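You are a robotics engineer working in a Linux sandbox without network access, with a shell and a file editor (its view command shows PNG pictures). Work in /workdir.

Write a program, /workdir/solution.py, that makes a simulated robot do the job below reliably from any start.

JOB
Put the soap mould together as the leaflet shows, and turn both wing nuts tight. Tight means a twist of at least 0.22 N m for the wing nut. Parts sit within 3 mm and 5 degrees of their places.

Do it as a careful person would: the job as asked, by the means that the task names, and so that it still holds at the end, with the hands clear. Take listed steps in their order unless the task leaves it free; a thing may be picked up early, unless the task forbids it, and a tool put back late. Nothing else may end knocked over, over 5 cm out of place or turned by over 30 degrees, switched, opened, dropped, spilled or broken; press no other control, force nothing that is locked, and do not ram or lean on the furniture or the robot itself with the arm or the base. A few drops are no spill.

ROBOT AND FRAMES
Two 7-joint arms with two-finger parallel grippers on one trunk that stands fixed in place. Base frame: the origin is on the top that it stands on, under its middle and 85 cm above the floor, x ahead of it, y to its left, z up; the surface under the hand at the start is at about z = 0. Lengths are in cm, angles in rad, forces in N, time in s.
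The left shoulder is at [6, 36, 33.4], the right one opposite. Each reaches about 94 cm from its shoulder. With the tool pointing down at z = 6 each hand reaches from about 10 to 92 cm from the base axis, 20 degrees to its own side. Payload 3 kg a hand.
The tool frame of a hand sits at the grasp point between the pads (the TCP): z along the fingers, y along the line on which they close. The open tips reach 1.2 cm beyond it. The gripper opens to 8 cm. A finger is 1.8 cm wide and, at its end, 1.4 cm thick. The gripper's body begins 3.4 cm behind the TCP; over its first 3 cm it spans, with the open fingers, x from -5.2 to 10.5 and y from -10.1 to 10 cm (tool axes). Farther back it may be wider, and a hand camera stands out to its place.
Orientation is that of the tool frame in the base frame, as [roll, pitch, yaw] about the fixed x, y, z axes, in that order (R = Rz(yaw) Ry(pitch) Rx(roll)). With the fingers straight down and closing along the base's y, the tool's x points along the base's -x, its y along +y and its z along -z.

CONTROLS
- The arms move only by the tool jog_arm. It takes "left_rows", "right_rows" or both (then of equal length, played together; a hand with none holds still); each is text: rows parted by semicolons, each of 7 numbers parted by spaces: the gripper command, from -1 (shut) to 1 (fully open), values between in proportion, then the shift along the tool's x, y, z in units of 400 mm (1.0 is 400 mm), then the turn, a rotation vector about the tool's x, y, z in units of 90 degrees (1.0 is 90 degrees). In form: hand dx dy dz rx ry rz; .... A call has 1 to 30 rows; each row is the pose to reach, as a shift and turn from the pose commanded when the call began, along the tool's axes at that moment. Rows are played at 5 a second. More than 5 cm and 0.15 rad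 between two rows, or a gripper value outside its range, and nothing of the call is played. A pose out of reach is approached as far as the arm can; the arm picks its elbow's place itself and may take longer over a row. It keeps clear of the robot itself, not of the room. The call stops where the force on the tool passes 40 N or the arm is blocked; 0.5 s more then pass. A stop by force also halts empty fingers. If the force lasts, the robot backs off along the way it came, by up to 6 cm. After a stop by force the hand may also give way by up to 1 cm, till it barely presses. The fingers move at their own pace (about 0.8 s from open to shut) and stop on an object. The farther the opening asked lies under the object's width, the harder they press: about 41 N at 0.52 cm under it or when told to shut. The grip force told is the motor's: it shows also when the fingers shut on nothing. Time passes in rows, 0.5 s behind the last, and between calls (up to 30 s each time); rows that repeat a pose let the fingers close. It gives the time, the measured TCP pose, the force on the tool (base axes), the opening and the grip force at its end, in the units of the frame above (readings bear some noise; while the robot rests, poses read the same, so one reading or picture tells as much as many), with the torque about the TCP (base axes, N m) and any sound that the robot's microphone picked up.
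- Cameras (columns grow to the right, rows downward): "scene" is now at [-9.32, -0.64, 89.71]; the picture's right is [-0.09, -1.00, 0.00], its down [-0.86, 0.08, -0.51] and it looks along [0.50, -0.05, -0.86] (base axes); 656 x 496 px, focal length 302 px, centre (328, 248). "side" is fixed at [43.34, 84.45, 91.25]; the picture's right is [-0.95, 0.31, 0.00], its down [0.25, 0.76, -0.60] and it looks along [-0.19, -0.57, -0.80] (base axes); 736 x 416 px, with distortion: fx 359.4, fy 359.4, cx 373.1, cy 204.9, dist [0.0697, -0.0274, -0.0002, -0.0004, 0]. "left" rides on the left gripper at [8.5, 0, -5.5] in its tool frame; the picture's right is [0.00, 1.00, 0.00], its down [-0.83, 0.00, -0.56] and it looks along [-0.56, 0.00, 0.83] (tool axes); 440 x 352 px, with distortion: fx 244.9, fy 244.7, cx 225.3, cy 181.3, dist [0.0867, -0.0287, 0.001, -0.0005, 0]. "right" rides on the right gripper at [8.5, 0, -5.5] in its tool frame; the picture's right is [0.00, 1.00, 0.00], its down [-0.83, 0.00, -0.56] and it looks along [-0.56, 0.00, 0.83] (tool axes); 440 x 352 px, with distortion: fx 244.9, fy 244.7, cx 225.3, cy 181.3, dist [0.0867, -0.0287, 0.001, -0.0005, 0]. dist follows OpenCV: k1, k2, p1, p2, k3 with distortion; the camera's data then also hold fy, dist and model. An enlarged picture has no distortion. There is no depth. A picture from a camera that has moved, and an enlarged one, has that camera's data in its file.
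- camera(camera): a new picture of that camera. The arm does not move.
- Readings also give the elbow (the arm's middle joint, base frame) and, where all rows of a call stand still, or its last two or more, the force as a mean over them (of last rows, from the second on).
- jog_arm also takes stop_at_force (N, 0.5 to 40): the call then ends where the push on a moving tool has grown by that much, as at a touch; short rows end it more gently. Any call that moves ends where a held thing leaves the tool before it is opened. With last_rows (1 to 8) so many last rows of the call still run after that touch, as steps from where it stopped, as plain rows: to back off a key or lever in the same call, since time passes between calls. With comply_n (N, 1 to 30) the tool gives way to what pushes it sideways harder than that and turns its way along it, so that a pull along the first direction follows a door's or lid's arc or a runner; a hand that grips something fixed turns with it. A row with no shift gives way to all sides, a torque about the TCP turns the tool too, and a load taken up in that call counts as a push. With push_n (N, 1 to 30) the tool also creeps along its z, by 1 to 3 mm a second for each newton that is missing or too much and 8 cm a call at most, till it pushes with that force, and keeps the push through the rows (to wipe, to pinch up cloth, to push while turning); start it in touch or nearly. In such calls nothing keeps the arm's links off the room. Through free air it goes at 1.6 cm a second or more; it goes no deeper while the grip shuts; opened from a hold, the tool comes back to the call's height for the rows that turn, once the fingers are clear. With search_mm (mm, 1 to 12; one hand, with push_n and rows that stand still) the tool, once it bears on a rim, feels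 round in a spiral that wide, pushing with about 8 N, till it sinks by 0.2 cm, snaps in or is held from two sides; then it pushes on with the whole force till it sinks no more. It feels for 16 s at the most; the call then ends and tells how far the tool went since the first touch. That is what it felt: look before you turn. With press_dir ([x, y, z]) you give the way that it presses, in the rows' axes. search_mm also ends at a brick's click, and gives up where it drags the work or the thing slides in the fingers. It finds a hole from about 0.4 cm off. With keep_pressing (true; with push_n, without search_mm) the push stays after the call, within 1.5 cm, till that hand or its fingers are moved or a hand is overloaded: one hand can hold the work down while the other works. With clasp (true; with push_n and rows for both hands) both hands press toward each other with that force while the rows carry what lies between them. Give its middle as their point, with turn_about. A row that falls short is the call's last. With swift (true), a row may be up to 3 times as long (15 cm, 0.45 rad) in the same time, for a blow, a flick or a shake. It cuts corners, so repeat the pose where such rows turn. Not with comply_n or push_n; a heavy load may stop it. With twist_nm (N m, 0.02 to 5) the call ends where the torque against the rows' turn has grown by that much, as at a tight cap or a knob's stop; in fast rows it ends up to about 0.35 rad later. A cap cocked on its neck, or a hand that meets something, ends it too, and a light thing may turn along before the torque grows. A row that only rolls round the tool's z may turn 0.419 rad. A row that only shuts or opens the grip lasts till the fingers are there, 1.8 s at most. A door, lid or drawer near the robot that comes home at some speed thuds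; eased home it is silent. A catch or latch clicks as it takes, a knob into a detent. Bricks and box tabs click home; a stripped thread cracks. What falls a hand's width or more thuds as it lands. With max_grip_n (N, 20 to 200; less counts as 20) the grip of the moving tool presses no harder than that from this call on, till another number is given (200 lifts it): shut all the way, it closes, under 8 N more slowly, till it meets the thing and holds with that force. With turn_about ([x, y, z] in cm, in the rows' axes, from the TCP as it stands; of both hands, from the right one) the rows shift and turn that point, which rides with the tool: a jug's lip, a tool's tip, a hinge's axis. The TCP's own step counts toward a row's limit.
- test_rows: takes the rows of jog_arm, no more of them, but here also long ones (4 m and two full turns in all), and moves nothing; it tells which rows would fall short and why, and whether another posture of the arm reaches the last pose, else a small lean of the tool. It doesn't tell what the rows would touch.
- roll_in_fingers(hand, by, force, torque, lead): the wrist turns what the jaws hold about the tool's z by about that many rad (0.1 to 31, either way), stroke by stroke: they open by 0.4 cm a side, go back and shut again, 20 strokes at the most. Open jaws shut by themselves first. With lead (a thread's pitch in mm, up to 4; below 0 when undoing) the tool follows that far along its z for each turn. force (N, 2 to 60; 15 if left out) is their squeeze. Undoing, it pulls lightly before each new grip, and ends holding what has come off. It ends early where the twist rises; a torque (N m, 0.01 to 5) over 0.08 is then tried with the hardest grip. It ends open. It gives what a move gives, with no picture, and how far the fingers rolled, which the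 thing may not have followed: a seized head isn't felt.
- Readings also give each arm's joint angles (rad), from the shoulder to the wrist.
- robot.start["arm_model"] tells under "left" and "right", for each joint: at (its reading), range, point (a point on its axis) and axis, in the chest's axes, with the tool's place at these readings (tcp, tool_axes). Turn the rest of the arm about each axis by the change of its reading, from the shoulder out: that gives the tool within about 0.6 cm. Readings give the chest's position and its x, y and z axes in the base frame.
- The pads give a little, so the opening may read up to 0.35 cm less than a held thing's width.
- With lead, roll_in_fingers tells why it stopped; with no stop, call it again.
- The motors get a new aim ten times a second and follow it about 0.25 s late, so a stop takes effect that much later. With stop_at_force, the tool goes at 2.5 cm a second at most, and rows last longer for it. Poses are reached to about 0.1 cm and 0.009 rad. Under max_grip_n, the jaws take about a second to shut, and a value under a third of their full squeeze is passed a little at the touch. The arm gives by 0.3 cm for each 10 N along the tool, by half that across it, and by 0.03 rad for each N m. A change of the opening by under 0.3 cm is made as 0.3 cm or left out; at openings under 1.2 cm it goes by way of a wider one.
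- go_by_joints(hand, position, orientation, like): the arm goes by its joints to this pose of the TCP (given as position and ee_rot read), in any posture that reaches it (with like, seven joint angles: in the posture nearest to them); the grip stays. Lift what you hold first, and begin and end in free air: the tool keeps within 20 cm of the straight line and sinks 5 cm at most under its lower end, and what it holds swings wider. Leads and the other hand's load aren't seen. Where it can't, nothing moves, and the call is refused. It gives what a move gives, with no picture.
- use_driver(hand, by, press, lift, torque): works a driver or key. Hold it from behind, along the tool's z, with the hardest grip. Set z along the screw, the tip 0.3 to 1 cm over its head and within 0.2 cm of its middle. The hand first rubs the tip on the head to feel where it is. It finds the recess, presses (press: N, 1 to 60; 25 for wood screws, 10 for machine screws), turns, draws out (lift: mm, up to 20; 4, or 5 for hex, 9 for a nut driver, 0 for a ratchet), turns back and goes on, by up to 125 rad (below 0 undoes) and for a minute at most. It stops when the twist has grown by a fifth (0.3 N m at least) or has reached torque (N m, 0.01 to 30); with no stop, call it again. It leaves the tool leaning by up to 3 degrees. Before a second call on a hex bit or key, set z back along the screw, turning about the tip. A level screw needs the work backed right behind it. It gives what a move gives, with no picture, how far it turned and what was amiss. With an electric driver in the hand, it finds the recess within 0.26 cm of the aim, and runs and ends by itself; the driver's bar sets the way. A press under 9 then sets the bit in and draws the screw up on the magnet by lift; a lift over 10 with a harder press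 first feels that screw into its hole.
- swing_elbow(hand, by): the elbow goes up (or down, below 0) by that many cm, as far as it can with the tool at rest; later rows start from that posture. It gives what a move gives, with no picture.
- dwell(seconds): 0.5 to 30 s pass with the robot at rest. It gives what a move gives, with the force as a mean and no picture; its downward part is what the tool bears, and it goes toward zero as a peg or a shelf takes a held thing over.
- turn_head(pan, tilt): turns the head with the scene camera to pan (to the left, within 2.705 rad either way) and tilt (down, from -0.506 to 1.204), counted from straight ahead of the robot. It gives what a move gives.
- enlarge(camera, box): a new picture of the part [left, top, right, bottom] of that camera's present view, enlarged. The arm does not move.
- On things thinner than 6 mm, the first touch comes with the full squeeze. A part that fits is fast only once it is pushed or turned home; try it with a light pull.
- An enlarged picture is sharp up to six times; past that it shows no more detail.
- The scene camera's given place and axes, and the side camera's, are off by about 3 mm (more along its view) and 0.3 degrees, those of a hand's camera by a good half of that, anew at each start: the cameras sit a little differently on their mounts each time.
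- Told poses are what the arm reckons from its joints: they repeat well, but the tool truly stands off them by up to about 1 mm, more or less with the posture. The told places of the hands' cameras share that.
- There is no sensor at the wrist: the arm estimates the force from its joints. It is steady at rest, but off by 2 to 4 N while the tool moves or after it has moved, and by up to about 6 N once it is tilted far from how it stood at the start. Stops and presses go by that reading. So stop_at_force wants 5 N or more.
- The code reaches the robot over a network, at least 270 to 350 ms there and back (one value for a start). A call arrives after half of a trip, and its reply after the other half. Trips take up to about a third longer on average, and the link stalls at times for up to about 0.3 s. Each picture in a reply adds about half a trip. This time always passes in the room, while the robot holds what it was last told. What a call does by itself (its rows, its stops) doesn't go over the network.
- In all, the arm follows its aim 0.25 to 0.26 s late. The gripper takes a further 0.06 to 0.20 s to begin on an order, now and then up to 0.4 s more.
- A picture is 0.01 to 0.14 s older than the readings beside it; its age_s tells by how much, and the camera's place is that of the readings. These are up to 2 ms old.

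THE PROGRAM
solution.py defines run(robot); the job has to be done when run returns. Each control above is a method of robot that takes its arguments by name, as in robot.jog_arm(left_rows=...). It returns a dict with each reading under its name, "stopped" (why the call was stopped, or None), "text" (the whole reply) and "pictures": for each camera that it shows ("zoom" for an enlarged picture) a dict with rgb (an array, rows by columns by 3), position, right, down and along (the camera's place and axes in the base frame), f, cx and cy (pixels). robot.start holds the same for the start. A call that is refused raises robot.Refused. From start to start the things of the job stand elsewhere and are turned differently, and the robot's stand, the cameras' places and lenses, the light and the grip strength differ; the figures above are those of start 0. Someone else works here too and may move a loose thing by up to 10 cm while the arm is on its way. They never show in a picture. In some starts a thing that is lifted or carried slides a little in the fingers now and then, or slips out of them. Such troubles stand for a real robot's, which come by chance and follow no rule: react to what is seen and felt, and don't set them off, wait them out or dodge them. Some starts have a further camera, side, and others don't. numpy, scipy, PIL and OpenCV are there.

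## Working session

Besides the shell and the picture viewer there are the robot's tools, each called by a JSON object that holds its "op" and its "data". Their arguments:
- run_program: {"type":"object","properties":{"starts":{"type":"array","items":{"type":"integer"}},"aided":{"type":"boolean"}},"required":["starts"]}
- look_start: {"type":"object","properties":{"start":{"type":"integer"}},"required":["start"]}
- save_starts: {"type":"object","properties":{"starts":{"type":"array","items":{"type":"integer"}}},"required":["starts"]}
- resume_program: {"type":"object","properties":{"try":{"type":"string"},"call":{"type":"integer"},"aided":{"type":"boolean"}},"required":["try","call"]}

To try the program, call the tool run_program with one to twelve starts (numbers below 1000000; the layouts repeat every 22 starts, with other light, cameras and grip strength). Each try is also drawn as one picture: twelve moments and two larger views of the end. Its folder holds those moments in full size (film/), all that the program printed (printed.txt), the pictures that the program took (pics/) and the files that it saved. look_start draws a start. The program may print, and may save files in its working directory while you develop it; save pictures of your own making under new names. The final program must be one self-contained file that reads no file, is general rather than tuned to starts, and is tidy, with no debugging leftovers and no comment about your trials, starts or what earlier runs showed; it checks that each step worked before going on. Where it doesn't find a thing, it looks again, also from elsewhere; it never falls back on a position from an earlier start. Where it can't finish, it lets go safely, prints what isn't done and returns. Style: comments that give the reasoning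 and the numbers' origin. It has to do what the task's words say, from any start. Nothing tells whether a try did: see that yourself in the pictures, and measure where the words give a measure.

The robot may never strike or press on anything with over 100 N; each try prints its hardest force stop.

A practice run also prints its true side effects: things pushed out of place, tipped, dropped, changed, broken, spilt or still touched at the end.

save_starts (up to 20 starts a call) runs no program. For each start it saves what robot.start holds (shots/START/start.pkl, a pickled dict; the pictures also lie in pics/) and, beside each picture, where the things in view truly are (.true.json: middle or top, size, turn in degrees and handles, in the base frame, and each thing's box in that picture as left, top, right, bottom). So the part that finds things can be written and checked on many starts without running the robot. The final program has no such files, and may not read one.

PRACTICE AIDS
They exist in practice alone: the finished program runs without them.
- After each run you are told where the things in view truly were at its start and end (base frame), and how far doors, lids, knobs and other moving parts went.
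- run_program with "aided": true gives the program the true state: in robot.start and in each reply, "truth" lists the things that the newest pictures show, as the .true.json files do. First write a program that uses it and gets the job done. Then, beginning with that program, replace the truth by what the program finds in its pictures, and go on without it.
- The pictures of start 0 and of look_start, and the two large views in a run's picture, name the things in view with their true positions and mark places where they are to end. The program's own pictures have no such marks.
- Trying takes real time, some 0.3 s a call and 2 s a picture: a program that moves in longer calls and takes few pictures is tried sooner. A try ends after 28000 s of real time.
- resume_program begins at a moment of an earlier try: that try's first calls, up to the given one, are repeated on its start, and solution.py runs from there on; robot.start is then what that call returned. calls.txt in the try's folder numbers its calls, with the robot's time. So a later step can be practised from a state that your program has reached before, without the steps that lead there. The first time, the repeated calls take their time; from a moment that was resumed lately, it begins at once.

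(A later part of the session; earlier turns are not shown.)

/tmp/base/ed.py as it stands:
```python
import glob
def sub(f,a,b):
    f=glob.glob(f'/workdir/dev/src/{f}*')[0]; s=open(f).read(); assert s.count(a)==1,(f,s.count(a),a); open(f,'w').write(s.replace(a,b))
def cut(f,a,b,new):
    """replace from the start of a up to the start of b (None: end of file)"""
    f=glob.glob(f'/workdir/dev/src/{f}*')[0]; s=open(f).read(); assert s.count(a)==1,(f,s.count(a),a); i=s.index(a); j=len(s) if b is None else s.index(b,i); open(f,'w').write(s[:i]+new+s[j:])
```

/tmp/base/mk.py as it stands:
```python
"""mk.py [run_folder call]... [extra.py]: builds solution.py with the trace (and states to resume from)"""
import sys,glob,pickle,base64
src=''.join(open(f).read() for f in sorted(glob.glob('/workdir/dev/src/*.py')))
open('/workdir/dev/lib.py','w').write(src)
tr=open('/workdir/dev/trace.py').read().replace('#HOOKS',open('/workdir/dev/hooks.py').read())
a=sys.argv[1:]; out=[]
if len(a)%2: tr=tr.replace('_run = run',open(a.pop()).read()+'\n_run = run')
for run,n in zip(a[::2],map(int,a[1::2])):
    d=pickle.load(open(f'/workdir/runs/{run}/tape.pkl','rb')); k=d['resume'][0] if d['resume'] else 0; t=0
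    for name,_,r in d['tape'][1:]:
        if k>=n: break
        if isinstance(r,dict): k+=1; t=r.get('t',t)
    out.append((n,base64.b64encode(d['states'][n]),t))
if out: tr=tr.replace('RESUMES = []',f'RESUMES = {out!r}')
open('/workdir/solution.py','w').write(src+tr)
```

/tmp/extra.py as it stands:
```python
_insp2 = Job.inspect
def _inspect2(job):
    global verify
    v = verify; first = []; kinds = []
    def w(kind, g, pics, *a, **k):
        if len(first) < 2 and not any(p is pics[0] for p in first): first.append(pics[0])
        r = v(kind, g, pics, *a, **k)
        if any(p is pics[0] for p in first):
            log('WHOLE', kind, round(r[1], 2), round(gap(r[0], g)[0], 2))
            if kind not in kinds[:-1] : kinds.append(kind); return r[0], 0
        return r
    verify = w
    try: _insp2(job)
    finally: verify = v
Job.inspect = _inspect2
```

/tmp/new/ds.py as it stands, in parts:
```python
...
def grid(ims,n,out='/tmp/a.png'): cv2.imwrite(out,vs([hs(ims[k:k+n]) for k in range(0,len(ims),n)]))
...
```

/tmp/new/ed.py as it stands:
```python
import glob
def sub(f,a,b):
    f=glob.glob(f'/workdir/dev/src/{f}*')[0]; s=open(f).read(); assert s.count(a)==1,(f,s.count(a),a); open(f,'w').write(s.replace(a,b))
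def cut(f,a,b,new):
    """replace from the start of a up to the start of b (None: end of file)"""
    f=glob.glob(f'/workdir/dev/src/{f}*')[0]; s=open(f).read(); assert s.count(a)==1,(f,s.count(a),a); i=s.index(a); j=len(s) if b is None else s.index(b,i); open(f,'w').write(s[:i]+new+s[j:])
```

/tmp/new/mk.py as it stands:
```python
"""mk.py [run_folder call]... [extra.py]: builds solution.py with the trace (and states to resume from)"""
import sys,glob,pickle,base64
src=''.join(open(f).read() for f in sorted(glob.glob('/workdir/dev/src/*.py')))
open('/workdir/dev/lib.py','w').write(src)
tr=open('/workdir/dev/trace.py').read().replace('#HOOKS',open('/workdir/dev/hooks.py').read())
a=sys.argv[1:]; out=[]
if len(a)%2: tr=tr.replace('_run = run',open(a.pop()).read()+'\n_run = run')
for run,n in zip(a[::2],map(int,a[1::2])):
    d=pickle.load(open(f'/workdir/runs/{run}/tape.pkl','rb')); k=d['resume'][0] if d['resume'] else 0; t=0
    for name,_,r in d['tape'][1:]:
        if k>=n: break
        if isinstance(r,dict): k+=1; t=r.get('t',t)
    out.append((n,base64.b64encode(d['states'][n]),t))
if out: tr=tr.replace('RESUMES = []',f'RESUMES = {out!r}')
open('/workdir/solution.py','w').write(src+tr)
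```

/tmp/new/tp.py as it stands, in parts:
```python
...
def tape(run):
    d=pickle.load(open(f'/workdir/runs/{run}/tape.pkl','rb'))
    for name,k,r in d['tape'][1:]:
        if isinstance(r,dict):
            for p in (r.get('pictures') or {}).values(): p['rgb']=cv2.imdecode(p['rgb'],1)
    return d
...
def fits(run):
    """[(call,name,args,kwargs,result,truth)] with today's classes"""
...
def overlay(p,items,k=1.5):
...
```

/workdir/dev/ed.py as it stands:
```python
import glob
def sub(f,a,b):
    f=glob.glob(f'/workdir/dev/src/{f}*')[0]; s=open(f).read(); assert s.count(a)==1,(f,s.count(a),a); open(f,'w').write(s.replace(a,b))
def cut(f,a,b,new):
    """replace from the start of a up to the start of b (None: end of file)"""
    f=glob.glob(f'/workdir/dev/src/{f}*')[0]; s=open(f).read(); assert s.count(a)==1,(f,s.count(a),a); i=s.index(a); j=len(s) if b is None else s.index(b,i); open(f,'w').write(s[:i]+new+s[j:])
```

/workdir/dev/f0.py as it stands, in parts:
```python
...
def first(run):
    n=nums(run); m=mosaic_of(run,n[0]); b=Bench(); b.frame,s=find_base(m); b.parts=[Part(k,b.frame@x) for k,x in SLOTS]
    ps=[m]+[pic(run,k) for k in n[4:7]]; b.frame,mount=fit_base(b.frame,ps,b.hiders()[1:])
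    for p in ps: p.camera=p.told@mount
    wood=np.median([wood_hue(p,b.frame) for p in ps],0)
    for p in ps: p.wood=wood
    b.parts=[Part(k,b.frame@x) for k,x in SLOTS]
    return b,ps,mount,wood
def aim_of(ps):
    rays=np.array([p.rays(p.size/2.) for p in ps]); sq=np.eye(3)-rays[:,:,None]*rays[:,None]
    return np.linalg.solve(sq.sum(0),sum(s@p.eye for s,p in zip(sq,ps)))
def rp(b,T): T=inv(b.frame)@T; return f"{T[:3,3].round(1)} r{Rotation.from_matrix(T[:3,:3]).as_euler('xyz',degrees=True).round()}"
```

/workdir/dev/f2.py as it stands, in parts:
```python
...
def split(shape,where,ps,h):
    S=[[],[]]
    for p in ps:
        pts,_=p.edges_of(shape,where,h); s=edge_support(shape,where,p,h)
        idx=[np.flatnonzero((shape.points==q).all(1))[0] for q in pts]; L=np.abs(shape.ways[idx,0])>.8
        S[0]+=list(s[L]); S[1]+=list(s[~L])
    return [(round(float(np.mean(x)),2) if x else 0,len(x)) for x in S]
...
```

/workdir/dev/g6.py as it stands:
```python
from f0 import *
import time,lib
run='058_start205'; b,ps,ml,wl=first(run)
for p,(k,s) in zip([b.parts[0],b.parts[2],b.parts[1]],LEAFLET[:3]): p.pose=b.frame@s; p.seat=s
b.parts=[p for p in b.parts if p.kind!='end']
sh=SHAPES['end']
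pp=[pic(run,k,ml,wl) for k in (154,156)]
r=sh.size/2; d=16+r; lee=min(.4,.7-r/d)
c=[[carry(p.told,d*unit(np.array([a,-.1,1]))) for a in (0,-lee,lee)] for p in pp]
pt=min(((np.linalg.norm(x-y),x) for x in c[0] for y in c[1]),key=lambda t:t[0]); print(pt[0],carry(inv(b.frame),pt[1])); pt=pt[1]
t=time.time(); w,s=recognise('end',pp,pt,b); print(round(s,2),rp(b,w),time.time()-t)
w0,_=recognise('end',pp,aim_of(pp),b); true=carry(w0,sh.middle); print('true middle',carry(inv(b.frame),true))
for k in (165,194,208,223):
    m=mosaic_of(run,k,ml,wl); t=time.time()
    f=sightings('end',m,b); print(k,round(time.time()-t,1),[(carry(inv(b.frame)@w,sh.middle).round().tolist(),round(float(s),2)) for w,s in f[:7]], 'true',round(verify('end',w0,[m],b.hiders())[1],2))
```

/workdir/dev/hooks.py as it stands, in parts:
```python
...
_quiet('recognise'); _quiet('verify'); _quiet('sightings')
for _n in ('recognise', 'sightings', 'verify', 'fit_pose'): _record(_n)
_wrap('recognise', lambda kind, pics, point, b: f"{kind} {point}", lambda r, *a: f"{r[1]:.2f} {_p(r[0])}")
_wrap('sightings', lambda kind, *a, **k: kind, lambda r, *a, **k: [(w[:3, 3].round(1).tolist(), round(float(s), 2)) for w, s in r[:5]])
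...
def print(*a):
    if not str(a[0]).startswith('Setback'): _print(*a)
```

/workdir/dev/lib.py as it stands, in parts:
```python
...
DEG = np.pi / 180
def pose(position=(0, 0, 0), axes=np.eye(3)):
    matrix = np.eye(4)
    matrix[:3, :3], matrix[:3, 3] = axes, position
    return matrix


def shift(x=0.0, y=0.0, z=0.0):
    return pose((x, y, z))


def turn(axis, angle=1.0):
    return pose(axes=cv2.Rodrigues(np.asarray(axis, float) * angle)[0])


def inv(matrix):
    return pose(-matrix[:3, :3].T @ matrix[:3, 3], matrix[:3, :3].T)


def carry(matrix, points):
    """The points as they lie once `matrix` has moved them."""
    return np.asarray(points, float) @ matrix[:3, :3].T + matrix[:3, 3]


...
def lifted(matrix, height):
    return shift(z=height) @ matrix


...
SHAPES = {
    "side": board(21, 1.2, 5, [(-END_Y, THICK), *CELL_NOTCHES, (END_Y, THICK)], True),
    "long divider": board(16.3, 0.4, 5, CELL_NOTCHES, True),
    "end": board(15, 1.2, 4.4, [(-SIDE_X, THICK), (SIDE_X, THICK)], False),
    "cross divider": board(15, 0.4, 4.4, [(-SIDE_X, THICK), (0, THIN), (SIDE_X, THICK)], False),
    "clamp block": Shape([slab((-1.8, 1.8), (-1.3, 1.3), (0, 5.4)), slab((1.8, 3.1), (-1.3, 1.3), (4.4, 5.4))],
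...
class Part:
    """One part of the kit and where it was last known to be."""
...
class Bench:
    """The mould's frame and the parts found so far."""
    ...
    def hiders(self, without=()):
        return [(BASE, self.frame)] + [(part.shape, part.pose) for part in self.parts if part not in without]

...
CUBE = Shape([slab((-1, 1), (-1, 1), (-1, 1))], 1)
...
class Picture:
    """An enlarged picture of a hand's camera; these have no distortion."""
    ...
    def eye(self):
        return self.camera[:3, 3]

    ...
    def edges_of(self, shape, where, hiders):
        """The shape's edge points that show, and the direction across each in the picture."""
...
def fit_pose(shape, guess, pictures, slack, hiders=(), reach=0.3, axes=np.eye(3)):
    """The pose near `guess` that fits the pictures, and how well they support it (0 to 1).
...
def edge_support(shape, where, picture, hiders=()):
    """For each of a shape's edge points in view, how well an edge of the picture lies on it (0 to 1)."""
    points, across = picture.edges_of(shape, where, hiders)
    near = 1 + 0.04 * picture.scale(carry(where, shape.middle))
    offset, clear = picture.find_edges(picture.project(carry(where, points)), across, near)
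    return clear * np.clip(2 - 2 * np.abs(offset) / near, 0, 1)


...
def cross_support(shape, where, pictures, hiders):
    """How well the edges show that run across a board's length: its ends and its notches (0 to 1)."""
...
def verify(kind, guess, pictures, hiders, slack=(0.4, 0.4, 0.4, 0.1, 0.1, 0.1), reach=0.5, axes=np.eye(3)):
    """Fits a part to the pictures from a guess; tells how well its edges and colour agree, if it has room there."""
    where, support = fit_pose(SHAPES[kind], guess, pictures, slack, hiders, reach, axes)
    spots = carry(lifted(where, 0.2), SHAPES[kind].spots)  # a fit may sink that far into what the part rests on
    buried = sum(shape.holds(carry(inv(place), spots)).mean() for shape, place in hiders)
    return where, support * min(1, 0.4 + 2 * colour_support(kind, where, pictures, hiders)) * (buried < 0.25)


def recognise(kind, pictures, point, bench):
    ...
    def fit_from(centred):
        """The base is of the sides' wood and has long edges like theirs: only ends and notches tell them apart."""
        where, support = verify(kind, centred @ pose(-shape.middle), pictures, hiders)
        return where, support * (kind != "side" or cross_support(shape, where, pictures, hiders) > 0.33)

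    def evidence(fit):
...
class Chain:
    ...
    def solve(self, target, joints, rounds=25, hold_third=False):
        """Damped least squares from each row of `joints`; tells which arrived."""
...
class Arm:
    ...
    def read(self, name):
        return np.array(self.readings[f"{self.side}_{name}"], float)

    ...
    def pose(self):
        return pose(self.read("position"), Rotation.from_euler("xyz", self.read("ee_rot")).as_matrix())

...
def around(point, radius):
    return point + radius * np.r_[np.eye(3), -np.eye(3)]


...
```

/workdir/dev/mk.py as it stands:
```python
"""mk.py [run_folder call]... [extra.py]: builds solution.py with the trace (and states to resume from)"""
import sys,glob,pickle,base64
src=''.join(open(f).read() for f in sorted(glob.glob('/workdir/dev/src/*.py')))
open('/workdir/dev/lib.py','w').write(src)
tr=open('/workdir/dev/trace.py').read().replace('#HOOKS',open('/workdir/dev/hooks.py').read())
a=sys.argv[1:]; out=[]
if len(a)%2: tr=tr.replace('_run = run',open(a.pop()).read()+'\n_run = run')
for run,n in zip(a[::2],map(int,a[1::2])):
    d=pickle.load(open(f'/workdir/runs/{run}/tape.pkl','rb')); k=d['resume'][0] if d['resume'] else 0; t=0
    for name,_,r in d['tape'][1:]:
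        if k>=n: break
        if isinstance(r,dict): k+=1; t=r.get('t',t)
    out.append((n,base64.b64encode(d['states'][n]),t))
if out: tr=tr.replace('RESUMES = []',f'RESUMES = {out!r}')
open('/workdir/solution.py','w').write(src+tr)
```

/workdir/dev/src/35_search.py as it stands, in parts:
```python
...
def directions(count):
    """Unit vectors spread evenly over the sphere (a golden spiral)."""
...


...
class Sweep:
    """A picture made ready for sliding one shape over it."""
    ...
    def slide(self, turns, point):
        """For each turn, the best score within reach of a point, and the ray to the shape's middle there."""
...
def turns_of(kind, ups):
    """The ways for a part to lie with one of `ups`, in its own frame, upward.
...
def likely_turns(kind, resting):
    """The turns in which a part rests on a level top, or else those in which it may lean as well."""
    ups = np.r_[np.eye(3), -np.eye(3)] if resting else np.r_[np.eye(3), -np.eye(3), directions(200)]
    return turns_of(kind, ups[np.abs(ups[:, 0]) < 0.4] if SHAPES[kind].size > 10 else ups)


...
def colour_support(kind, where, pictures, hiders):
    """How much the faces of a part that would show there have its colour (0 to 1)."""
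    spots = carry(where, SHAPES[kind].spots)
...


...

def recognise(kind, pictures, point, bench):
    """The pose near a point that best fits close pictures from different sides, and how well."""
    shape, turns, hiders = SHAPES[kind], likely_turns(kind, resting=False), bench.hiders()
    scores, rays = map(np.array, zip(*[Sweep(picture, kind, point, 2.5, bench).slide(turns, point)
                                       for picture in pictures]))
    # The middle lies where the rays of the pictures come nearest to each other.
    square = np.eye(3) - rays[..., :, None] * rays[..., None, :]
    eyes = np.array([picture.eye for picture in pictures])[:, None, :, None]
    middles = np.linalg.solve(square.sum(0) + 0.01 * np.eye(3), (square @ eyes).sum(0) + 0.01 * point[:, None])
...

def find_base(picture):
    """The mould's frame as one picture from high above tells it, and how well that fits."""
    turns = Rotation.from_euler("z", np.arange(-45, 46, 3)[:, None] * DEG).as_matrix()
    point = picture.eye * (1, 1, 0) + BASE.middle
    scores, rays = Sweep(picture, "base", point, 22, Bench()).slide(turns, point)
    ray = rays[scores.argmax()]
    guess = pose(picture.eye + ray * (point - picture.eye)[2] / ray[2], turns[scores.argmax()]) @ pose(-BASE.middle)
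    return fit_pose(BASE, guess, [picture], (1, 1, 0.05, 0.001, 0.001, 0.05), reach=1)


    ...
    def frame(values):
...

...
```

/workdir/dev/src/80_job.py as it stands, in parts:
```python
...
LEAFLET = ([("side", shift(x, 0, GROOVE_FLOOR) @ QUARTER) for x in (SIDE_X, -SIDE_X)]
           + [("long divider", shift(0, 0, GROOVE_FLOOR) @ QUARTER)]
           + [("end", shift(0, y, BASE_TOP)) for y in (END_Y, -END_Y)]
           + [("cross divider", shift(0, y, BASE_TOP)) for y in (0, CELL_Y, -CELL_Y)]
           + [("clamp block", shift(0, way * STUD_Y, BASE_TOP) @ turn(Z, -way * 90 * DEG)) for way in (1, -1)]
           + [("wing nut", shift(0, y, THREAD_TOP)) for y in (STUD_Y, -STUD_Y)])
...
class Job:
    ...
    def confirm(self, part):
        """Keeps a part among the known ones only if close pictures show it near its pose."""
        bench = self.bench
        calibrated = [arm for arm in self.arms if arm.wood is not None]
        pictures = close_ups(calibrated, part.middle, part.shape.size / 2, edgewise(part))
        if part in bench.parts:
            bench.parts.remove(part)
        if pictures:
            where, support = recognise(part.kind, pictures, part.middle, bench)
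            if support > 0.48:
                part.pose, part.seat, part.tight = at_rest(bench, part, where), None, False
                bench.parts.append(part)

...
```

```bash
cd /workdir && cat > /tmp/edit.py <<'EOF'
from ed import *
sub('35','''    spots = carry(lifted(where, 0.2), SHAPES[kind].spots)''','''    if kind in ("side", "end"):
        # The base and its cleats are of much the same wood, with long edges like theirs, but have no notches.
        support = min(support, 0.15 + cross_support(SHAPES[kind], where, pictures, hiders))
    spots = carry(lifted(where, 0.2), SHAPES[kind].spots)''')
sub('35','''        """The base is of the sides' wood and has long edges like theirs: only ends and notches tell them apart."""
        where, support = verify(kind, centred @ pose(-shape.middle), pictures, hiders)
        return where, support * (kind != "side" or cross_support(shape, where, pictures, hiders) > 0.33)
''','''        return verify(kind, centred @ pose(-shape.middle), pictures, hiders)
''')
EOF
PYTHONPATH=dev:$PYTHONPATH python /tmp/edit.py; dev/py dev/g6.py; cat > dev/g8.py <<'EOF'
from f0 import *
import pickle
out=[]
for r in sorted(glob.glob('/workdir/runs/0[3-5]*/tape.pkl')):
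    run=r.split('/')[-2]
    try: F=fits(run)
    except Exception as e: continue
    for f in F:
        if f.name=='recognise' and f.f[2][0] not in ('wing nut','clamp block'):
            a=f.a; w,s=f.r
            out.append((run,f.n,a[0],[dict(p.__dict__,rgb=p.rgb.astype(np.uint8),fingers=[x for _,x in p.fingers]) for p in a[1]],a[2],f.f[2][3],w,s))
pickle.dump(out,open('/tmp/boards.pkl','wb')); print(len(out),collections.Counter((o[2],bool(o[7]>.48)) for o in out))
EOF
time dev/py dev/g8.py
```

```text
0.11859429619676039 [ -2.64 -14.68   9.29]
0.23 [ -0.3 -14.8  13.1] r[174.  24.  10.] 0.6876516342163086
true middle [ -2.69 -11.78   5.53]
165 2.3 [([-12.0, -28.0, 2.0], 0.54), ([-8.0, 2.0, 3.0], 0.44), ([-4.0, -13.0, 5.0], 0.37), ([-1.0, -0.0, 5.0], 0.36), ([-13.0, -21.0, 2.0], 0.31), ([-8.0, -2.0, 3.0], 0.31), ([-2.0, -9.0, 5.0], 0.3)] true 0.67
194 2.3 [([-12.0, -28.0, 2.0], 0.51), ([-8.0, -2.0, 2.0], 0.39), ([-8.0, 2.0, 3.0], 0.36), ([-7.0, -11.0, 9.0], 0.32), ([1.0, -14.0, 5.0], 0.31), ([-1.0, -1.0, 5.0], 0.31), ([-13.0, -21.0, 3.0], 0.31)] true 0.68
208 1.9 [([-12.0, -31.0, 2.0], 0.4), ([-13.0, -28.0, 2.0], 0.4), ([-13.0, -23.0, 2.0], 0.39), ([-5.0, -11.0, 9.0], 0.36), ([-6.0, -15.0, 5.0], 0.31), ([2.0, -15.0, 5.0], 0.31), ([-8.0, -0.0, 10.0], 0.3)] true 0.59
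223 1.9 [([-8.0, 0.0, 5.0], 0.42), ([-9.0, 14.0, 5.0], 0.38), ([-8.0, 4.0, 9.0], 0.36), ([-8.0, 2.0, 3.0], 0.34), ([-5.0, -15.0, 2.0], 0.33), ([-6.0, -12.0, 5.0], 0.29), ([-9.0, -6.0, 2.0], 0.26)] true 0.52
143 Counter({('end', True): 56, ('side', False): 40, ('side', True): 21, ('end', False): 10, ('cross divider', True): 8, ('long divider', True): 6, ('cross divider', False): 2})
real	0m8.830s
user	0m6.365s
sys	0m2.620s
```

```bash
cd /workdir && cat > dev/g9.py <<'EOF'
from f0 import *
import pickle,time,sys,lib
def load():
    cases=[]
    for run,n,kind,pics,pt,B,w,s in pickle.load(open('/tmp/boards.pkl','rb')):
        pp=[]
        for d in pics:
            p=Picture.__new__(Picture); p.__dict__.update(d); p.rgb=p.rgb.astype(np.float32); p.fingers=[(CUBE,f) for f in p.fingers]; pp.append(p)
        b=Bench(); b.frame,b.stand,ps=B['BENCH']
        for q in ps: p=Part(q['kind'],q['pose']); p.__dict__.update(q); b.parts.append(p)
        cases.append((run,n,kind,pp,pt,b,w,s))
    return cases
if __name__=='__main__':
    for run,n,kind,pp,pt,b,w,s in load():
        if kind in('side','end'):
            sh=SHAPES[kind]; c=cross_support(sh,w,pp,b.hiders()); s2=verify(kind,w,pp,b.hiders(),(.01,)*6,.1)[1]
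            if (s>.48)!=(s2>.48) or (s>.48 and s2<.55): print(run,n,kind,round(s,2),'cross',round(c,2),'now',round(s2,2),rp(b,w))
EOF
dev/py dev/g9.py
```

```text
030_start13 19 end 0.55 cross 0.36 now 0.51 [-17.7 -19.8   0.8] r[ -4.   6. 174.]
032_start13 157 end 0.53 cross 0.11 now 0.26 [-11.9   1.8  10.2] r[156.   6.  87.]
032_start7 18 end 0.69 cross 0.35 now 0.5 [-12.3 -27.8   1. ] r[ -1.  -0. -86.]
032_start7 59 side 0.49 cross 0.51 now 0.49 [ 0.7 -0.2  2.5] r[ 2. -0. 91.]
032_start7 101 side 0.56 cross 0.53 now 0.52 [0.7 0.5 2.6] r[ 1.  0. 91.]
033_start37 58 side 0.55 cross 0.44 now 0.49 [ 4.5 -1.5  2.6] r[ 0.  0. 90.]
034_start53 151 end 0.75 cross 0.4 now 0.55 [ -1.6 -20.1   1.3] r[-0. -0.  0.]
037_start93 83 side 0.79 cross 0.03 now 0.18 [-10.5   0.4   8.1] r[161.  -1.  90.]
037_start93 117 side 0.5 cross 0.22 now 0.37 [-4.9  0.4  6.9] r[145.  -0. -90.]
037_start93 121 side 0.5 cross 0.27 now 0.41 [-10.2  -0.5   7.1] r[159. -15.  96.]
044_start156 88 side 0.59 cross 0.26 now 0.48 [-5.3 -1.5  6.4] r[153.  12. -95.]
```

```bash
cd /workdir && sed -i 's/support = min(support, 0.15 + cross_support/support = min(support, 0.2 + cross_support/' dev/src/35_search.py && cat > dev/g10.py <<'EOF'
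from g9 import *
def sweep(kind,pictures,point,bench,reach,turns):
    shape=SHAPES[kind]
    scores, rays = map(np.array, zip(*[Sweep(picture, kind, point, reach, bench).slide(turns, point) for picture in pictures]))
    square = np.eye(3) - rays[..., :, None] * rays[..., None, :]
    eyes = np.array([picture.eye for picture in pictures])[:, None, :, None]
    middles = np.linalg.solve(square.sum(0) + 0.01 * np.eye(3), (square @ eyes).sum(0) + 0.01 * point[:, None])
    sunk = -((shape.corners - shape.middle) @ turns[:, 2].T).min(0) - middles[:, 2, 0]
    score = scores.mean(0) - 0.1 * (np.linalg.norm(square @ (middles - eyes), axis=(2, 3)).max(0) + np.maximum(0, sunk))
    return score,middles[:,:,0]
def finish(kind,pictures,bench,score,middles,turns):
    shape=SHAPES[kind]; hiders=bench.hiders(); score=score.copy()
    ff=lambda c: verify(kind,c@pose(-shape.middle),pictures,hiders)
    ev=lambda fit:(fit[1]-.35)*sum(len(p.edges_of(shape,fit[0],hiders)[0]) for p in pictures)**.7
    fits=[]
    for _ in range(8):
        best=score.argmax(); fits.append(ff(pose(middles[best],turns[best])))
        score[(turns*turns[best]).sum((1,2))>1+2*np.cos(12*DEG)]=-1
    best=max(fits,key=ev)[0]@pose(shape.middle)
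    fits+=[ff(best@turn(a,np.pi)) for a in (X,Y)]
    return max(fits,key=ev)
def T(kind,lim):
    ups=np.r_[np.eye(3),-np.eye(3),directions(200)]; return turns_of(kind,ups[np.abs(ups[:,0])<lim])
def A(kind,pp,pt,b): t=T(kind,.4); return finish(kind,pp,b,*sweep(kind,pp,pt,b,2.5,t),t)
def B(kind,pp,pt,b): t=T(kind,.6); return finish(kind,pp,b,*sweep(kind,pp,pt,b,5,t),t)
def C(kind,pp,pt,b):
    t=T(kind,.6); s,m=sweep(kind,pp,pt,b,5,t); return finish(kind,pp,b,*sweep(kind,pp,m[s.argmax()],b,2.5,t),t)
def D(kind,pp,pt,b):
    t=T(kind,.6); r=[sweep(kind,pp,pt-d*Z,b,5,t) for d in (0,3.5)]
    return finish(kind,pp,b,np.concatenate([x[0] for x in r]),np.concatenate([x[1] for x in r]),np.concatenate([t,t]))
if __name__=='__main__':
    cases=[c for c in load() if c[7]>.6 and not (c[0]=='037_start93')][int(sys.argv[1])::4]
    rng=np.random.default_rng(int(sys.argv[1])); res=collections.defaultdict(list); tm=collections.Counter()
    for run,n,kind,pp,pt,b,w,s in cases:
        sh=SHAPES[kind]; mid=carry(w,sh.middle); off=np.r_[rng.normal(0,2.2,2),rng.uniform(0,4.5)]
        for name,f in (('A',A),('B',B),('C',C),('D',D)):
            for tag,p in (('0',pt),('off',mid+off)):
                t=time.time(); w2,s2=f(kind,pp,p,b); tm[name]+=time.time()-t
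                ok=np.linalg.norm(carry(w2,sh.middle)-mid)<.5 and abs(w2[:3,2]@w[:3,2])>.98
                res[name+tag].append('+' if ok and s2>.48 and w2[:3,2]@w[:3,2]>0 else 'f' if ok and s2>.48 else 'X' if s2>.48 else '.')
    for k,v in res.items(): print(f'{k:5}',''.join(v))
    print({k:round(v/len(cases)/2,1) for k,v in tm.items()})
EOF
(dev/py dev/g10.py 0 > /tmp/g7a.txt & sleep 1; PYTHONPATH=dev:$PYTHONPATH python dev/g10.py 1 > /tmp/g7b.txt; wait); cat /tmp/g7a.txt /tmp/g7b.txt
```

```text
A0    ++++++++++++++++++++
Aoff  ++.+.++....+.....+.+
B0    ++++++++++++++++++++
Boff  ++.+.++..+.+...+.+++
C0    +++++++++++++f++++++
Coff  +++++++.X+++.X+...+.
D0    +++++++++++++X++++++
Doff  ++.+.++..+.++X++.++X
{'A': 0.7, 'B': 1.2, 'C': 1.5, 'D': 1.9}
A0    f+++++++++++++++++++
Aoff  fX.++++.....++...+.+
B0    f+++++++++++++++++++
Boff  f+.++++......+...+.+
C0    f++++++++.++.+++.+++
Coff  f+.++++..+..++.++++.
D0    f+++++++++++++++++++
Doff  f++++++..++..+++.+++
{'A': 0.8, 'B': 1.2, 'C': 1.5, 'D': 1.9}
```

```bash
cd /workdir && cat > dev/g11.py <<'EOF'
from g10 import *
def E(kind,pp,pt,b,lim=.6):
    t=T(kind,lim); fits=[]
    for p in [pt,*around(pt-3*Z,3)[[5,0,1,3,4]],pt-3*Z]:
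        if p[2]<-1.5: continue
        fits.append(finish(kind,pp,b,*sweep(kind,pp,p,b,3,t),t))
        if fits[-1][1]>.55: break
    return max(fits,key=lambda f:f[1])
def F(kind,pp,pt,b):
    t=T(kind,.6); P=[pt,pt-3*Z,*around(pt-3*Z,3)[[5,0,1,3,4]]]
    r=[sweep(kind,pp,p,b,3,t) for p in P if p[2]>-1.5]
    return finish(kind,pp,b,np.concatenate([x[0] for x in r]),np.concatenate([x[1] for x in r]),np.concatenate([t]*len(r)))
allc=load()
cases=[c for c in allc if c[7]>.6 and not (c[0]=='037_start93')][int(sys.argv[1])::4]
rng=np.random.default_rng(int(sys.argv[1])); res=collections.defaultdict(list); tm=collections.Counter()
for run,n,kind,pp,pt,b,w,s in cases:
    sh=SHAPES[kind]; mid=carry(w,sh.middle); off=np.r_[rng.normal(0,2.2,2),rng.uniform(0,4.5)]
    for name,f in (('E',E),('F',F)):
        for tag,p in (('0',pt),('off',mid+off)):
            t=time.time(); w2,s2=f(kind,pp,p,b); tm[name]+=time.time()-t
            ok=np.linalg.norm(carry(w2,sh.middle)-mid)<.5 and abs(w2[:3,2]@w[:3,2])>.98
            res[name+tag].append('+' if ok and s2>.48 and w2[:3,2]@w[:3,2]>0 else 'f' if ok and s2>.48 else 'X' if s2>.48 else '.')
for k,v in res.items(): print(f'{k:5}',''.join(v))
print({k:round(v/len(cases)/2,1) for k,v in tm.items()})
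for run,n,kind,pp,pt,b,w,s in [c for c in allc if c[7]<=.48][int(sys.argv[1])::2]:
    r=[f(kind,pp,pt,b) for f in (A,E,F)]
    if max(x[1] for x in r)>.48: print(run,n,kind,round(s,2),[(round(float(x[1]),2),rp(b,x[0])) for x in r])
EOF
(dev/py dev/g11.py 0 > /tmp/g7a.txt & sleep 1; PYTHONPATH=dev:$PYTHONPATH python dev/g11.py 1 > /tmp/g7b.txt; wait); cat /tmp/g7a.txt /tmp/g7b.txt
```

```text
E0    ++++++++++++++++++++
Eoff  ++++++++++.+++++++++
F0    +++++++++++++X++++++
Foff  ++++++++.+.++X++++++
{'E': 1.5, 'F': 2.8}
032_start3 224 cross divider 0.2 [(0.2, '[ -3.3 -26.6   1.7] r[ -2.  -4. -96.]'), (0.8, '[ -1.9 -23.4   2.5] r[  90.   -0. -166.]'), (0.8, '[ -1.9 -23.4   2.6] r[  90.   -0. -166.]')]
037_start93 79 side 0.29 [(0.3, '[-0.2 22.6  9.8] r[ 146.  -21. -158.]'), (0.69, '[-2.9 23.7  2.2] r[   0.   -0. -172.]'), (0.69, '[-2.9 23.7  2.2] r[-0.  0.  8.]')]
044_start156 118 side 0.24 [(0.24, '[-9.  -1.4  7.7] r[169. -17.  98.]'), (0.49, '[-9.6  2.8  6. ] r[163.  16.  85.]'), (0.49, '[-9.6  2.8  6. ] r[163.  16.  85.]')]
057_start30 93 side 0.0 [(0.35, '[-5.7  1.5  4.2] r[149.   1. -87.]'), (0.75, '[-7.7  0.1  3.6] r[116.  -0. -90.]'), (0.75, '[-7.7  0.1  3.6] r[116.  -0. -90.]')]
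E0    f+++++++++++++++++++
Eoff  fX++++++.++X++++++++
F0    f+++++++++++++++++++
Foff  f+++++++.+++++++++++
{'E': 1.5, 'F': 2.8}
032_start3 228 cross divider 0.41 [(0.67, '[-0.  -2.   3.2] r[  27.    0. -180.]'), (0.67, '[-0.  -2.   3.2] r[  27.    0. -180.]'), (0.67, '[-0.  -2.   3.2] r[  27.    0. -180.]')]
037_start93 113 side 0.33 [(0.19, '[-5.4 -0.1  7.2] r[167.  -4. -95.]'), (0.58, '[-5.7 -0.2  2.8] r[168.   0. -90.]'), (0.31, '[-4.9  0.7  6.9] r[165. -16. -87.]')]
057_start30 89 side 0.32 [(0.32, '[-6.2 -0.4  2.8] r[ 87.   0. -90.]'), (0.63, '[-7.2  0.2  2.6] r[102.   0. -90.]'), (0.71, '[-7.6  0.1  3.7] r[116.  -0. -90.]')]
057_start30 104 side 0.0 [(0.33, '[-6.7  0.   5.2] r[122.   1. -89.]'), (0.55, '[-7.5 -0.   3.3] r[112.   0. -90.]'), (0.55, '[-7.5 -0.   3.3] r[112.   0. -90.]')]
```

```bash
cd /workdir && cat > dev/g12.py <<'EOF'
from g10 import *
def F(kind,pp,pt,b):
    t=T(kind,.6); P=[pt,pt-3*Z,*around(pt-3*Z,3)[[5,0,1,3,4]]]
    r=[sweep(kind,pp,p,b,3,t) for p in P if p[2]>-1.5]
    return finish(kind,pp,b,np.concatenate([x[0] for x in r]),np.concatenate([x[1] for x in r]),np.concatenate([t]*len(r)))
cs=[c for c in load() if c[7]>.6 and not (c[0]=='037_start93')]; ims=[]
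for run,n,kind,pp,pt,b,w,s in (cs[0::4][13],cs[1::4][0]):
    w2,s2=F(kind,pp,pt,b); print(run,n,kind,carry(inv(b.frame),pt).round(1),round(s,2),rp(b,w),round(s2,2),rp(b,w2))
    ims+=[overlay(p,[(SHAPES[kind],x,b.hiders())],.9) for x in (w,w2) for p in pp]
grid(ims,4)
EOF
dev/py dev/g12.py
```

```text
037_start95 116 long divider [-0.   0.   4.6] 0.61 [ 1.5 -0.4  2.6] r[ 30.  -3. -92.] 0.63 [2.3 0.2 1.5] r[ 31.  -8. -95.]
030_start14 51 side [-3.4 17.9  3. ] 0.87 [-3.5 17.8  6.3] r[180.   0.  -0.] 0.78 [-3.5 17.8  1.2] r[-0.  0. -0.]
```

View /tmp/a.png

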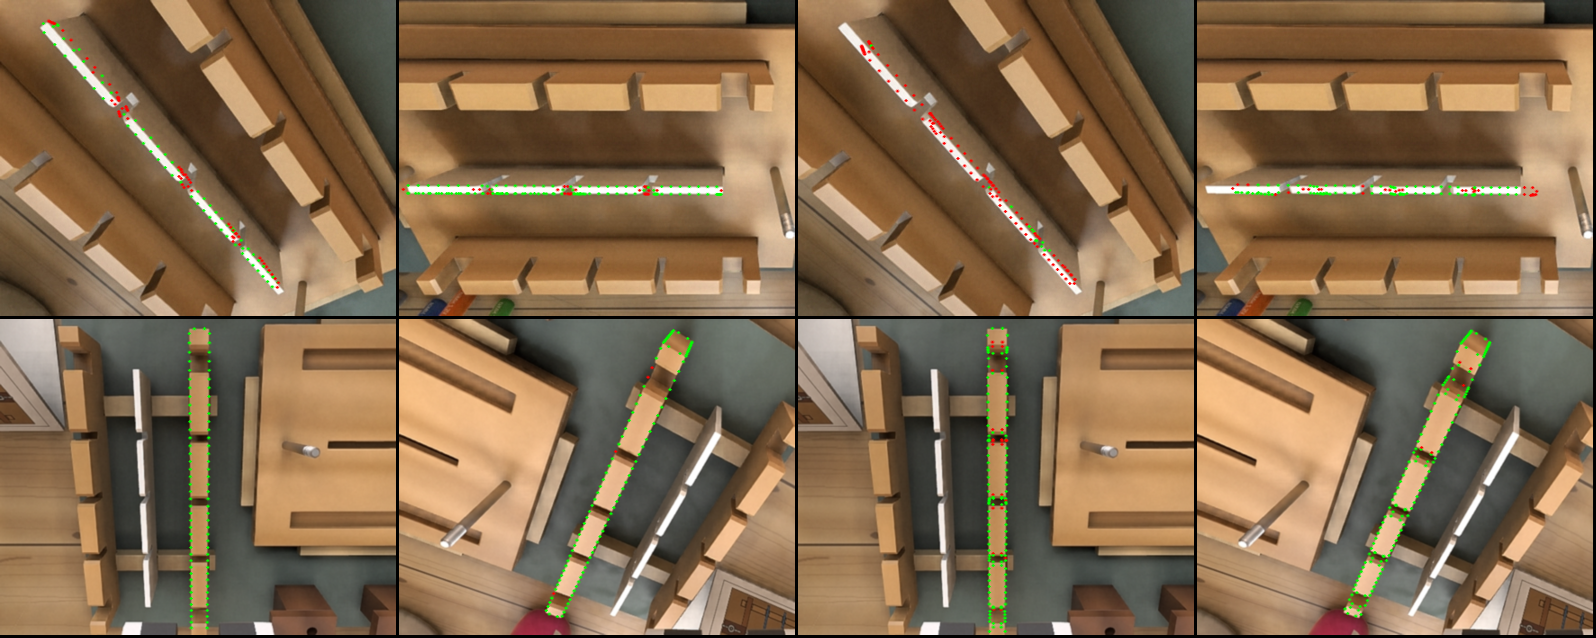

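```bash
cd /workdir && python - <<'EOF'
import re
f='/workdir/dev/src/35_search.py'; s=open(f).read()
a=s.index('def recognise('); b=s.index('def find_base(')
new='''def locate(kind, pictures, turns, point, bench):
    """For each turn, where near a point a part's middle best fits pictures from different sides, and a score."""
    shape = SHAPES[kind]
    scores, rays = map(np.array, zip(*[Sweep(picture, kind, point, 2.5, bench).slide(turns, point)
                                       for picture in pictures]))
    # The middle lies where the rays of the pictures come nearest to each other.
    square = np.eye(3) - rays[..., :, None] * rays[..., None, :]
    eyes = np.array([picture.eye for picture in pictures])[:, None, :, None]
    middles = np.linalg.solve(square.sum(0) + 0.01 * np.eye(3), (square @ eyes).sum(0) + 0.01 * point[:, None])
    sunk = -((shape.corners - shape.middle) @ turns[:, 2].T).min(0) - middles[:, 2, 0]
    apart = np.linalg.norm(square @ (middles - eyes), axis=(2, 3)).max(0)
    return middles[:, :, 0], turns, scores.mean(0) - 0.1 * (apart + np.maximum(0, sunk))


def recognise(part, pictures, bench):
    """The pose, near its last known one, in which a part best fits close pictures from different sides; and how well."""
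    kind, shape, hiders = part.kind, part.shape, bench.hiders()
    # A board that falls on the mould tips off it, and ends up lower and to one side of where it struck.
    lower = part.middle - 3 * Z
    points = [point for point in (lower, *around(lower, 3)) if point[2] > -1.5] if part.is_board else [part.middle]
    middles, turns, scores = map(np.concatenate, zip(*[
        locate(kind, pictures, likely_turns(kind, resting=False), point, bench) for point in points]))

    def fit_from(centred):
        return verify(kind, centred @ pose(-shape.middle), pictures, hiders)

    def evidence(fit):
        """Counts the edges that show: seen from above, a board's plain edge would pass for its notched one."""
        return (fit[1] - 0.35) * sum(len(picture.edges_of(shape, fit[0], hiders)[0]) for picture in pictures) ** 0.7

    fits = [verify(kind, part.pose, pictures, hiders)]
    for _ in range(8):
        best = scores.argmax()
        fits.append(fit_from(pose(middles[best], turns[best])))
        scores[(turns * turns[best]).sum((1, 2)) > 1 + 2 * np.cos(12 * DEG)] = -1
    best = max(fits, key=evidence)[0] @ pose(shape.middle)
    fits += [fit_from(best @ turn(axis, np.pi)) for axis in (X, Y)]
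    return max(fits, key=evidence)


'''
s=s[:a]+new+s[b:]
s=s.replace("ups[np.abs(ups[:, 0]) < 0.4]","ups[np.abs(ups[:, 0]) < 0.6]")
open(f,'w').write(s)
f='/workdir/dev/src/80_job.py'; s=open(f).read()
s=s.replace("recognise(part.kind, pictures, part.middle, bench)","recognise(part, pictures, bench)"); open(f,'w').write(s)
f='/workdir/dev/hooks.py'; s=open(f).read()
s=s.replace('''lambda kind, pics, point, b: f"{kind} {point}"''','''lambda part, pics, b: f"{part.kind} {part.middle}"''').replace("for _n in ('recognise', 'sightings',","for _n in ('sightings',"); open(f,'w').write(s)
EOF
cat > dev/g13.py <<'EOF'
from g9 import *
allc=load()
cs=[c for c in allc if c[7]>.6 and not (c[0]=='037_start93')]
run,n,kind,pp,pt,b,w,s=cs[0::4][13]
t=b.frame@LEAFLET[2][1]; w2,s2=recognise(Part(kind,t),pp,b); print(run,round(s2,2),rp(b,w2), 'seat fit',verify(kind,t,pp,b.hiders())[1], fit_pose(SHAPES[kind],t,pp,(.4,)*3+(.1,)*3,b.hiders(),.5)[1],colour_support(kind,t,pp,b.hiders()))
rng=np.random.default_rng(5); res=collections.defaultdict(list)
for run,n,kind,pp,pt,b,w,s in cs[2::2]:
    sh=SHAPES[kind]; mid=carry(w,sh.middle); off=np.r_[rng.normal(0,2.2,2),rng.uniform(0,4.5)]
    for tag,p in (('0',pt),('off',mid+off)):
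        w2,s2=recognise(Part(kind,pose(p)@turn(Z,rng.uniform(0,6))@pose(-sh.middle)),pp,b)
        ok=np.linalg.norm(carry(w2,sh.middle)-mid)<.5 and abs(w2[:3,2]@w[:3,2])>.98
        res[tag].append('+' if ok and s2>.48 and w2[:3,2]@w[:3,2]>0 else 'f' if ok and s2>.48 else 'X' if s2>.48 else '.')
for k,v in res.items(): print(f'{k:5}',''.join(v))
run='058_start205'; b,ps,ml,wl=first(run)
for p,(k,s) in zip([b.parts[0],b.parts[2],b.parts[1]],LEAFLET[:3]): p.pose=b.frame@s; p.seat=s
b.parts=[p for p in b.parts if p.kind!='end']; sh=SHAPES['end']
for ks in ((154,156),(171,173),(183,185),(200,202),(204,206),(216,218),(228,230),(232,235)):
    pp=[pic(run,k,ml,wl) for k in ks]; pt=aim_of(pp) if ks[0]!=154 else carry(b.frame,(-2.64,-14.68,9.29))
    w,s=recognise(Part('end',pose(pt-sh.middle)),pp,b); print(ks,round(s,2),rp(b,w))
EOF
dev/py dev/g13.py
```

```text
037_start95 0.57 [-2.  -0.2  9. ] r[151.  -3.  91.] seat fit 0.1870027007343144 0.1870027007343144 0.3086757003689043
0     +++++++++++++++++++++++++++++++++++++++
off   +++.+++++++++++X++.++..++f+++.+++++++.+
(154, 156) 0.36 [ -0.7 -11.    5.5] r[-94. -25. 116.]
(171, 173) 0.37 [-9.  -0.1  3.3] r[ 28.  23. -80.]
(183, 185) 0.37 [-8.5 -1.6  1.6] r[17.  9. 93.]
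(200, 202) 0.35 [-8.9 -2.6  2.8] r[-29.  28.  78.]
(204, 206) 0.31 [-8.4  2.2  2.7] r[ 28.  -1. -91.]
(216, 218) 0.27 [-10.4   2.4   5.2] r[ 40.   0. -90.]
(228, 230) 0.26 [-10.1  -0.8   5. ] r[153.   7.  85.]
(232, 235) 0.31 [-8.3  3.4  2.3] r[ 39.  12. -81.]
```

```bash
cd /workdir && cat > dev/g14.py <<'EOF'
from g9 import *
run='058_start205'; b,ps,ml,wl=first(run)
for p,(k,s) in zip([b.parts[0],b.parts[2],b.parts[1]],LEAFLET[:3]): p.pose=b.frame@s; p.seat=s
b.parts=[p for p in b.parts if p.kind!='end']; sh=SHAPES['end']
pp=[pic(run,k,ml,wl) for k in (154,156)]; pt=carry(b.frame,(-2.64,-14.68,9.29))
v=lib.verify
def vv(kind,g,pics,h,*a):
    r=v(kind,g,pics,h,*a); print(carry(inv(b.frame)@g,sh.middle).round(1),rp(b,g).split(' r')[1],'->',round(r[1],2),carry(inv(b.frame)@r[0],sh.middle).round(1),rp(b,r[0]).split(' r')[1],round(edge_support(sh,r[0],pics[0],h).mean(),2),round(cross_support(sh,r[0],pics,h),2)); return r
lib.verify=vv
lib.recognise(Part('end',pose(pt-sh.middle)),pp,b)
EOF
dev/py dev/g14.py
```

```text
[ -2.6 -14.7   9.3] [ 0.  0. -0.] -> 0.11 [ -2.6 -14.6   8.8] [ 5. -2.  0.] 0.14 0.15
[ -2.5 -12.4   5.4] [ 77. -26. 116.] -> 0.3 [ -2.5 -12.2   5.2] [ 86. -25. 116.] 0.41 0.1
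[ -2.1 -12.3   5.9] [ 99. -31. 110.] -> 0.23 [ -2.1 -12.2   5.8] [ 94. -33. 110.] 0.15 0.21
[ -1.1 -15.3   9.7] [  -0.   -6. -160.] -> 0.16 [ -0.9 -15.4   9.4] [   3.   -4. -160.] 0.17 0.46
[ -0.9 -14.9   9.6] [   7.    7. -162.] -> 0.12 [ -0.7 -14.9   9.7] [   6.    7. -162.] 0.18 0.29
[ -2.8 -16.6  10.1] [  10.   23. -161.] -> 0.11 [ -2.8 -16.8   9.7] [  10.   24. -159.] 0.09 0.31
[ -1.6 -16.   11.2] [ 178.   17. -161.] -> 0.17 [ -1.3 -16.   11.3] [-176.   19. -159.] 0.17 0.21
[ -1.  -16.3   9. ] [ 2. 34. 18.] -> 0.15 [ -1.1 -16.3   8.9] [-1. 34. 17.] 0.17 0.09
[ -0.8 -13.2   7.1] [  9. -22.  -2.] -> 0.16 [ -0.8 -13.2   7. ] [ 10. -23.  -2.] 0.2 0.16
[ -2.5 -12.2   5.2] [-94. -25. 116.] -> 0.36 [ -2.7 -11.9   5.4] [-94. -25. 116.] 0.36 0.16
[ -2.5 -12.2   5.2] [ 94.  25. -64.] -> 0.36 [ -2.7 -11.9   5.4] [ 94.  25. -64.] 0.36 0.16
```

```bash
cd /workdir && cat > /tmp/edit.py <<'EOF'
from ed import *
sub('35','''    best = max(fits, key=evidence)[0] @ pose(shape.middle)
    fits += [fit_from(best @ turn(axis, np.pi)) for axis in (X, Y)]
''','''    # Its long edges fit as well where it is a little off along them, or the other way up.
    for moves in ((shift(0.5), shift(-0.5)), (turn(X, np.pi), turn(Y, np.pi))):
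        best = max(fits, key=evidence)[0] @ pose(shape.middle)
        fits += [fit_from(best @ move) for move in moves]
''')
sub('35','''"""The pose, near its last known one, in which a part best fits close pictures from different sides; and how well."""''','''"""The pose near its last known one in which a part best fits close pictures, and how well."""''')
EOF
PYTHONPATH=dev:$PYTHONPATH python /tmp/edit.py; dev/py dev/g13.py
cat > dev/g15.py <<'EOF'
"""small parts: new recognise against the recorded results"""
from f0 import *
import sys
n=0; diff=0
for r in sorted(glob.glob('/workdir/runs/04[0-6]*/tape.pkl'))[int(sys.argv[1])::4]:
    run=r.split('/')[-2]
    for f in fits(run):
        if f.name=='recognise' and f.f[2][0] in ('wing nut','clamp block'):
            kind,pp,pt,b=f.a; w,s=f.r; sh=SHAPES[kind]
            w2,s2=recognise(Part(kind,pose(pt-sh.middle)),pp,b); n+=1
            d=np.linalg.norm(carry(w2,sh.middle)-carry(w,sh.middle)); a=np.degrees(np.arccos(np.clip(w2[:3,2]@w[:3,2],-1,1)))
            if (s>.48)!=(s2>.48) or (s>.48 and (d>.2 or a>8)): print(run,f.n,kind,round(s,2),rp(b,w),round(s2,2),rp(b,w2))
print(n,'cases')
EOF
(PYTHONPATH=dev:$PYTHONPATH python dev/g15.py 0 > /tmp/g7a.txt & PYTHONPATH=dev:$PYTHONPATH python dev/g15.py 1 > /tmp/g7b.txt; wait); cat /tmp/g7a.txt /tmp/g7b.txt
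```

```text
037_start95 0.63 [ 1.5 -0.1  2.7] r[ 29.   0. -90.] seat fit 0.1870027007343144 0.1870027007343144 0.3086757003689043
0     +++++++++++++++++++++++++X+++++++++++++
off   +++.+++++++++++X++.++.+++f+++.+++++++.+
(154, 156) 0.7 [ -4.7 -12.7   5.4] r[ 86. -25. 116.]
(171, 173) 0.4 [-8.8 -0.4  2.9] r[ 29.  24. -80.]
(183, 185) 0.37 [-8.5 -1.6  1.6] r[17.  9. 93.]
(200, 202) 0.35 [-8.9 -2.6  2.8] r[-29.  28.  78.]
(204, 206) 0.41 [-8.5  1.8  2.4] r[ 25.   3. -89.]
(216, 218) 0.34 [-10.5   1.7   5.1] r[ 37.   0. -90.]
(228, 230) 0.26 [-10.1  -0.8   5. ] r[153.   7.  85.]
(232, 235) 0.34 [-10.6   1.8   5.3] r[-142.   15.  -82.]
60 cases
58 cases
```

```bash
cd /workdir; python dev/mk.py
```

```text
(no output)
```

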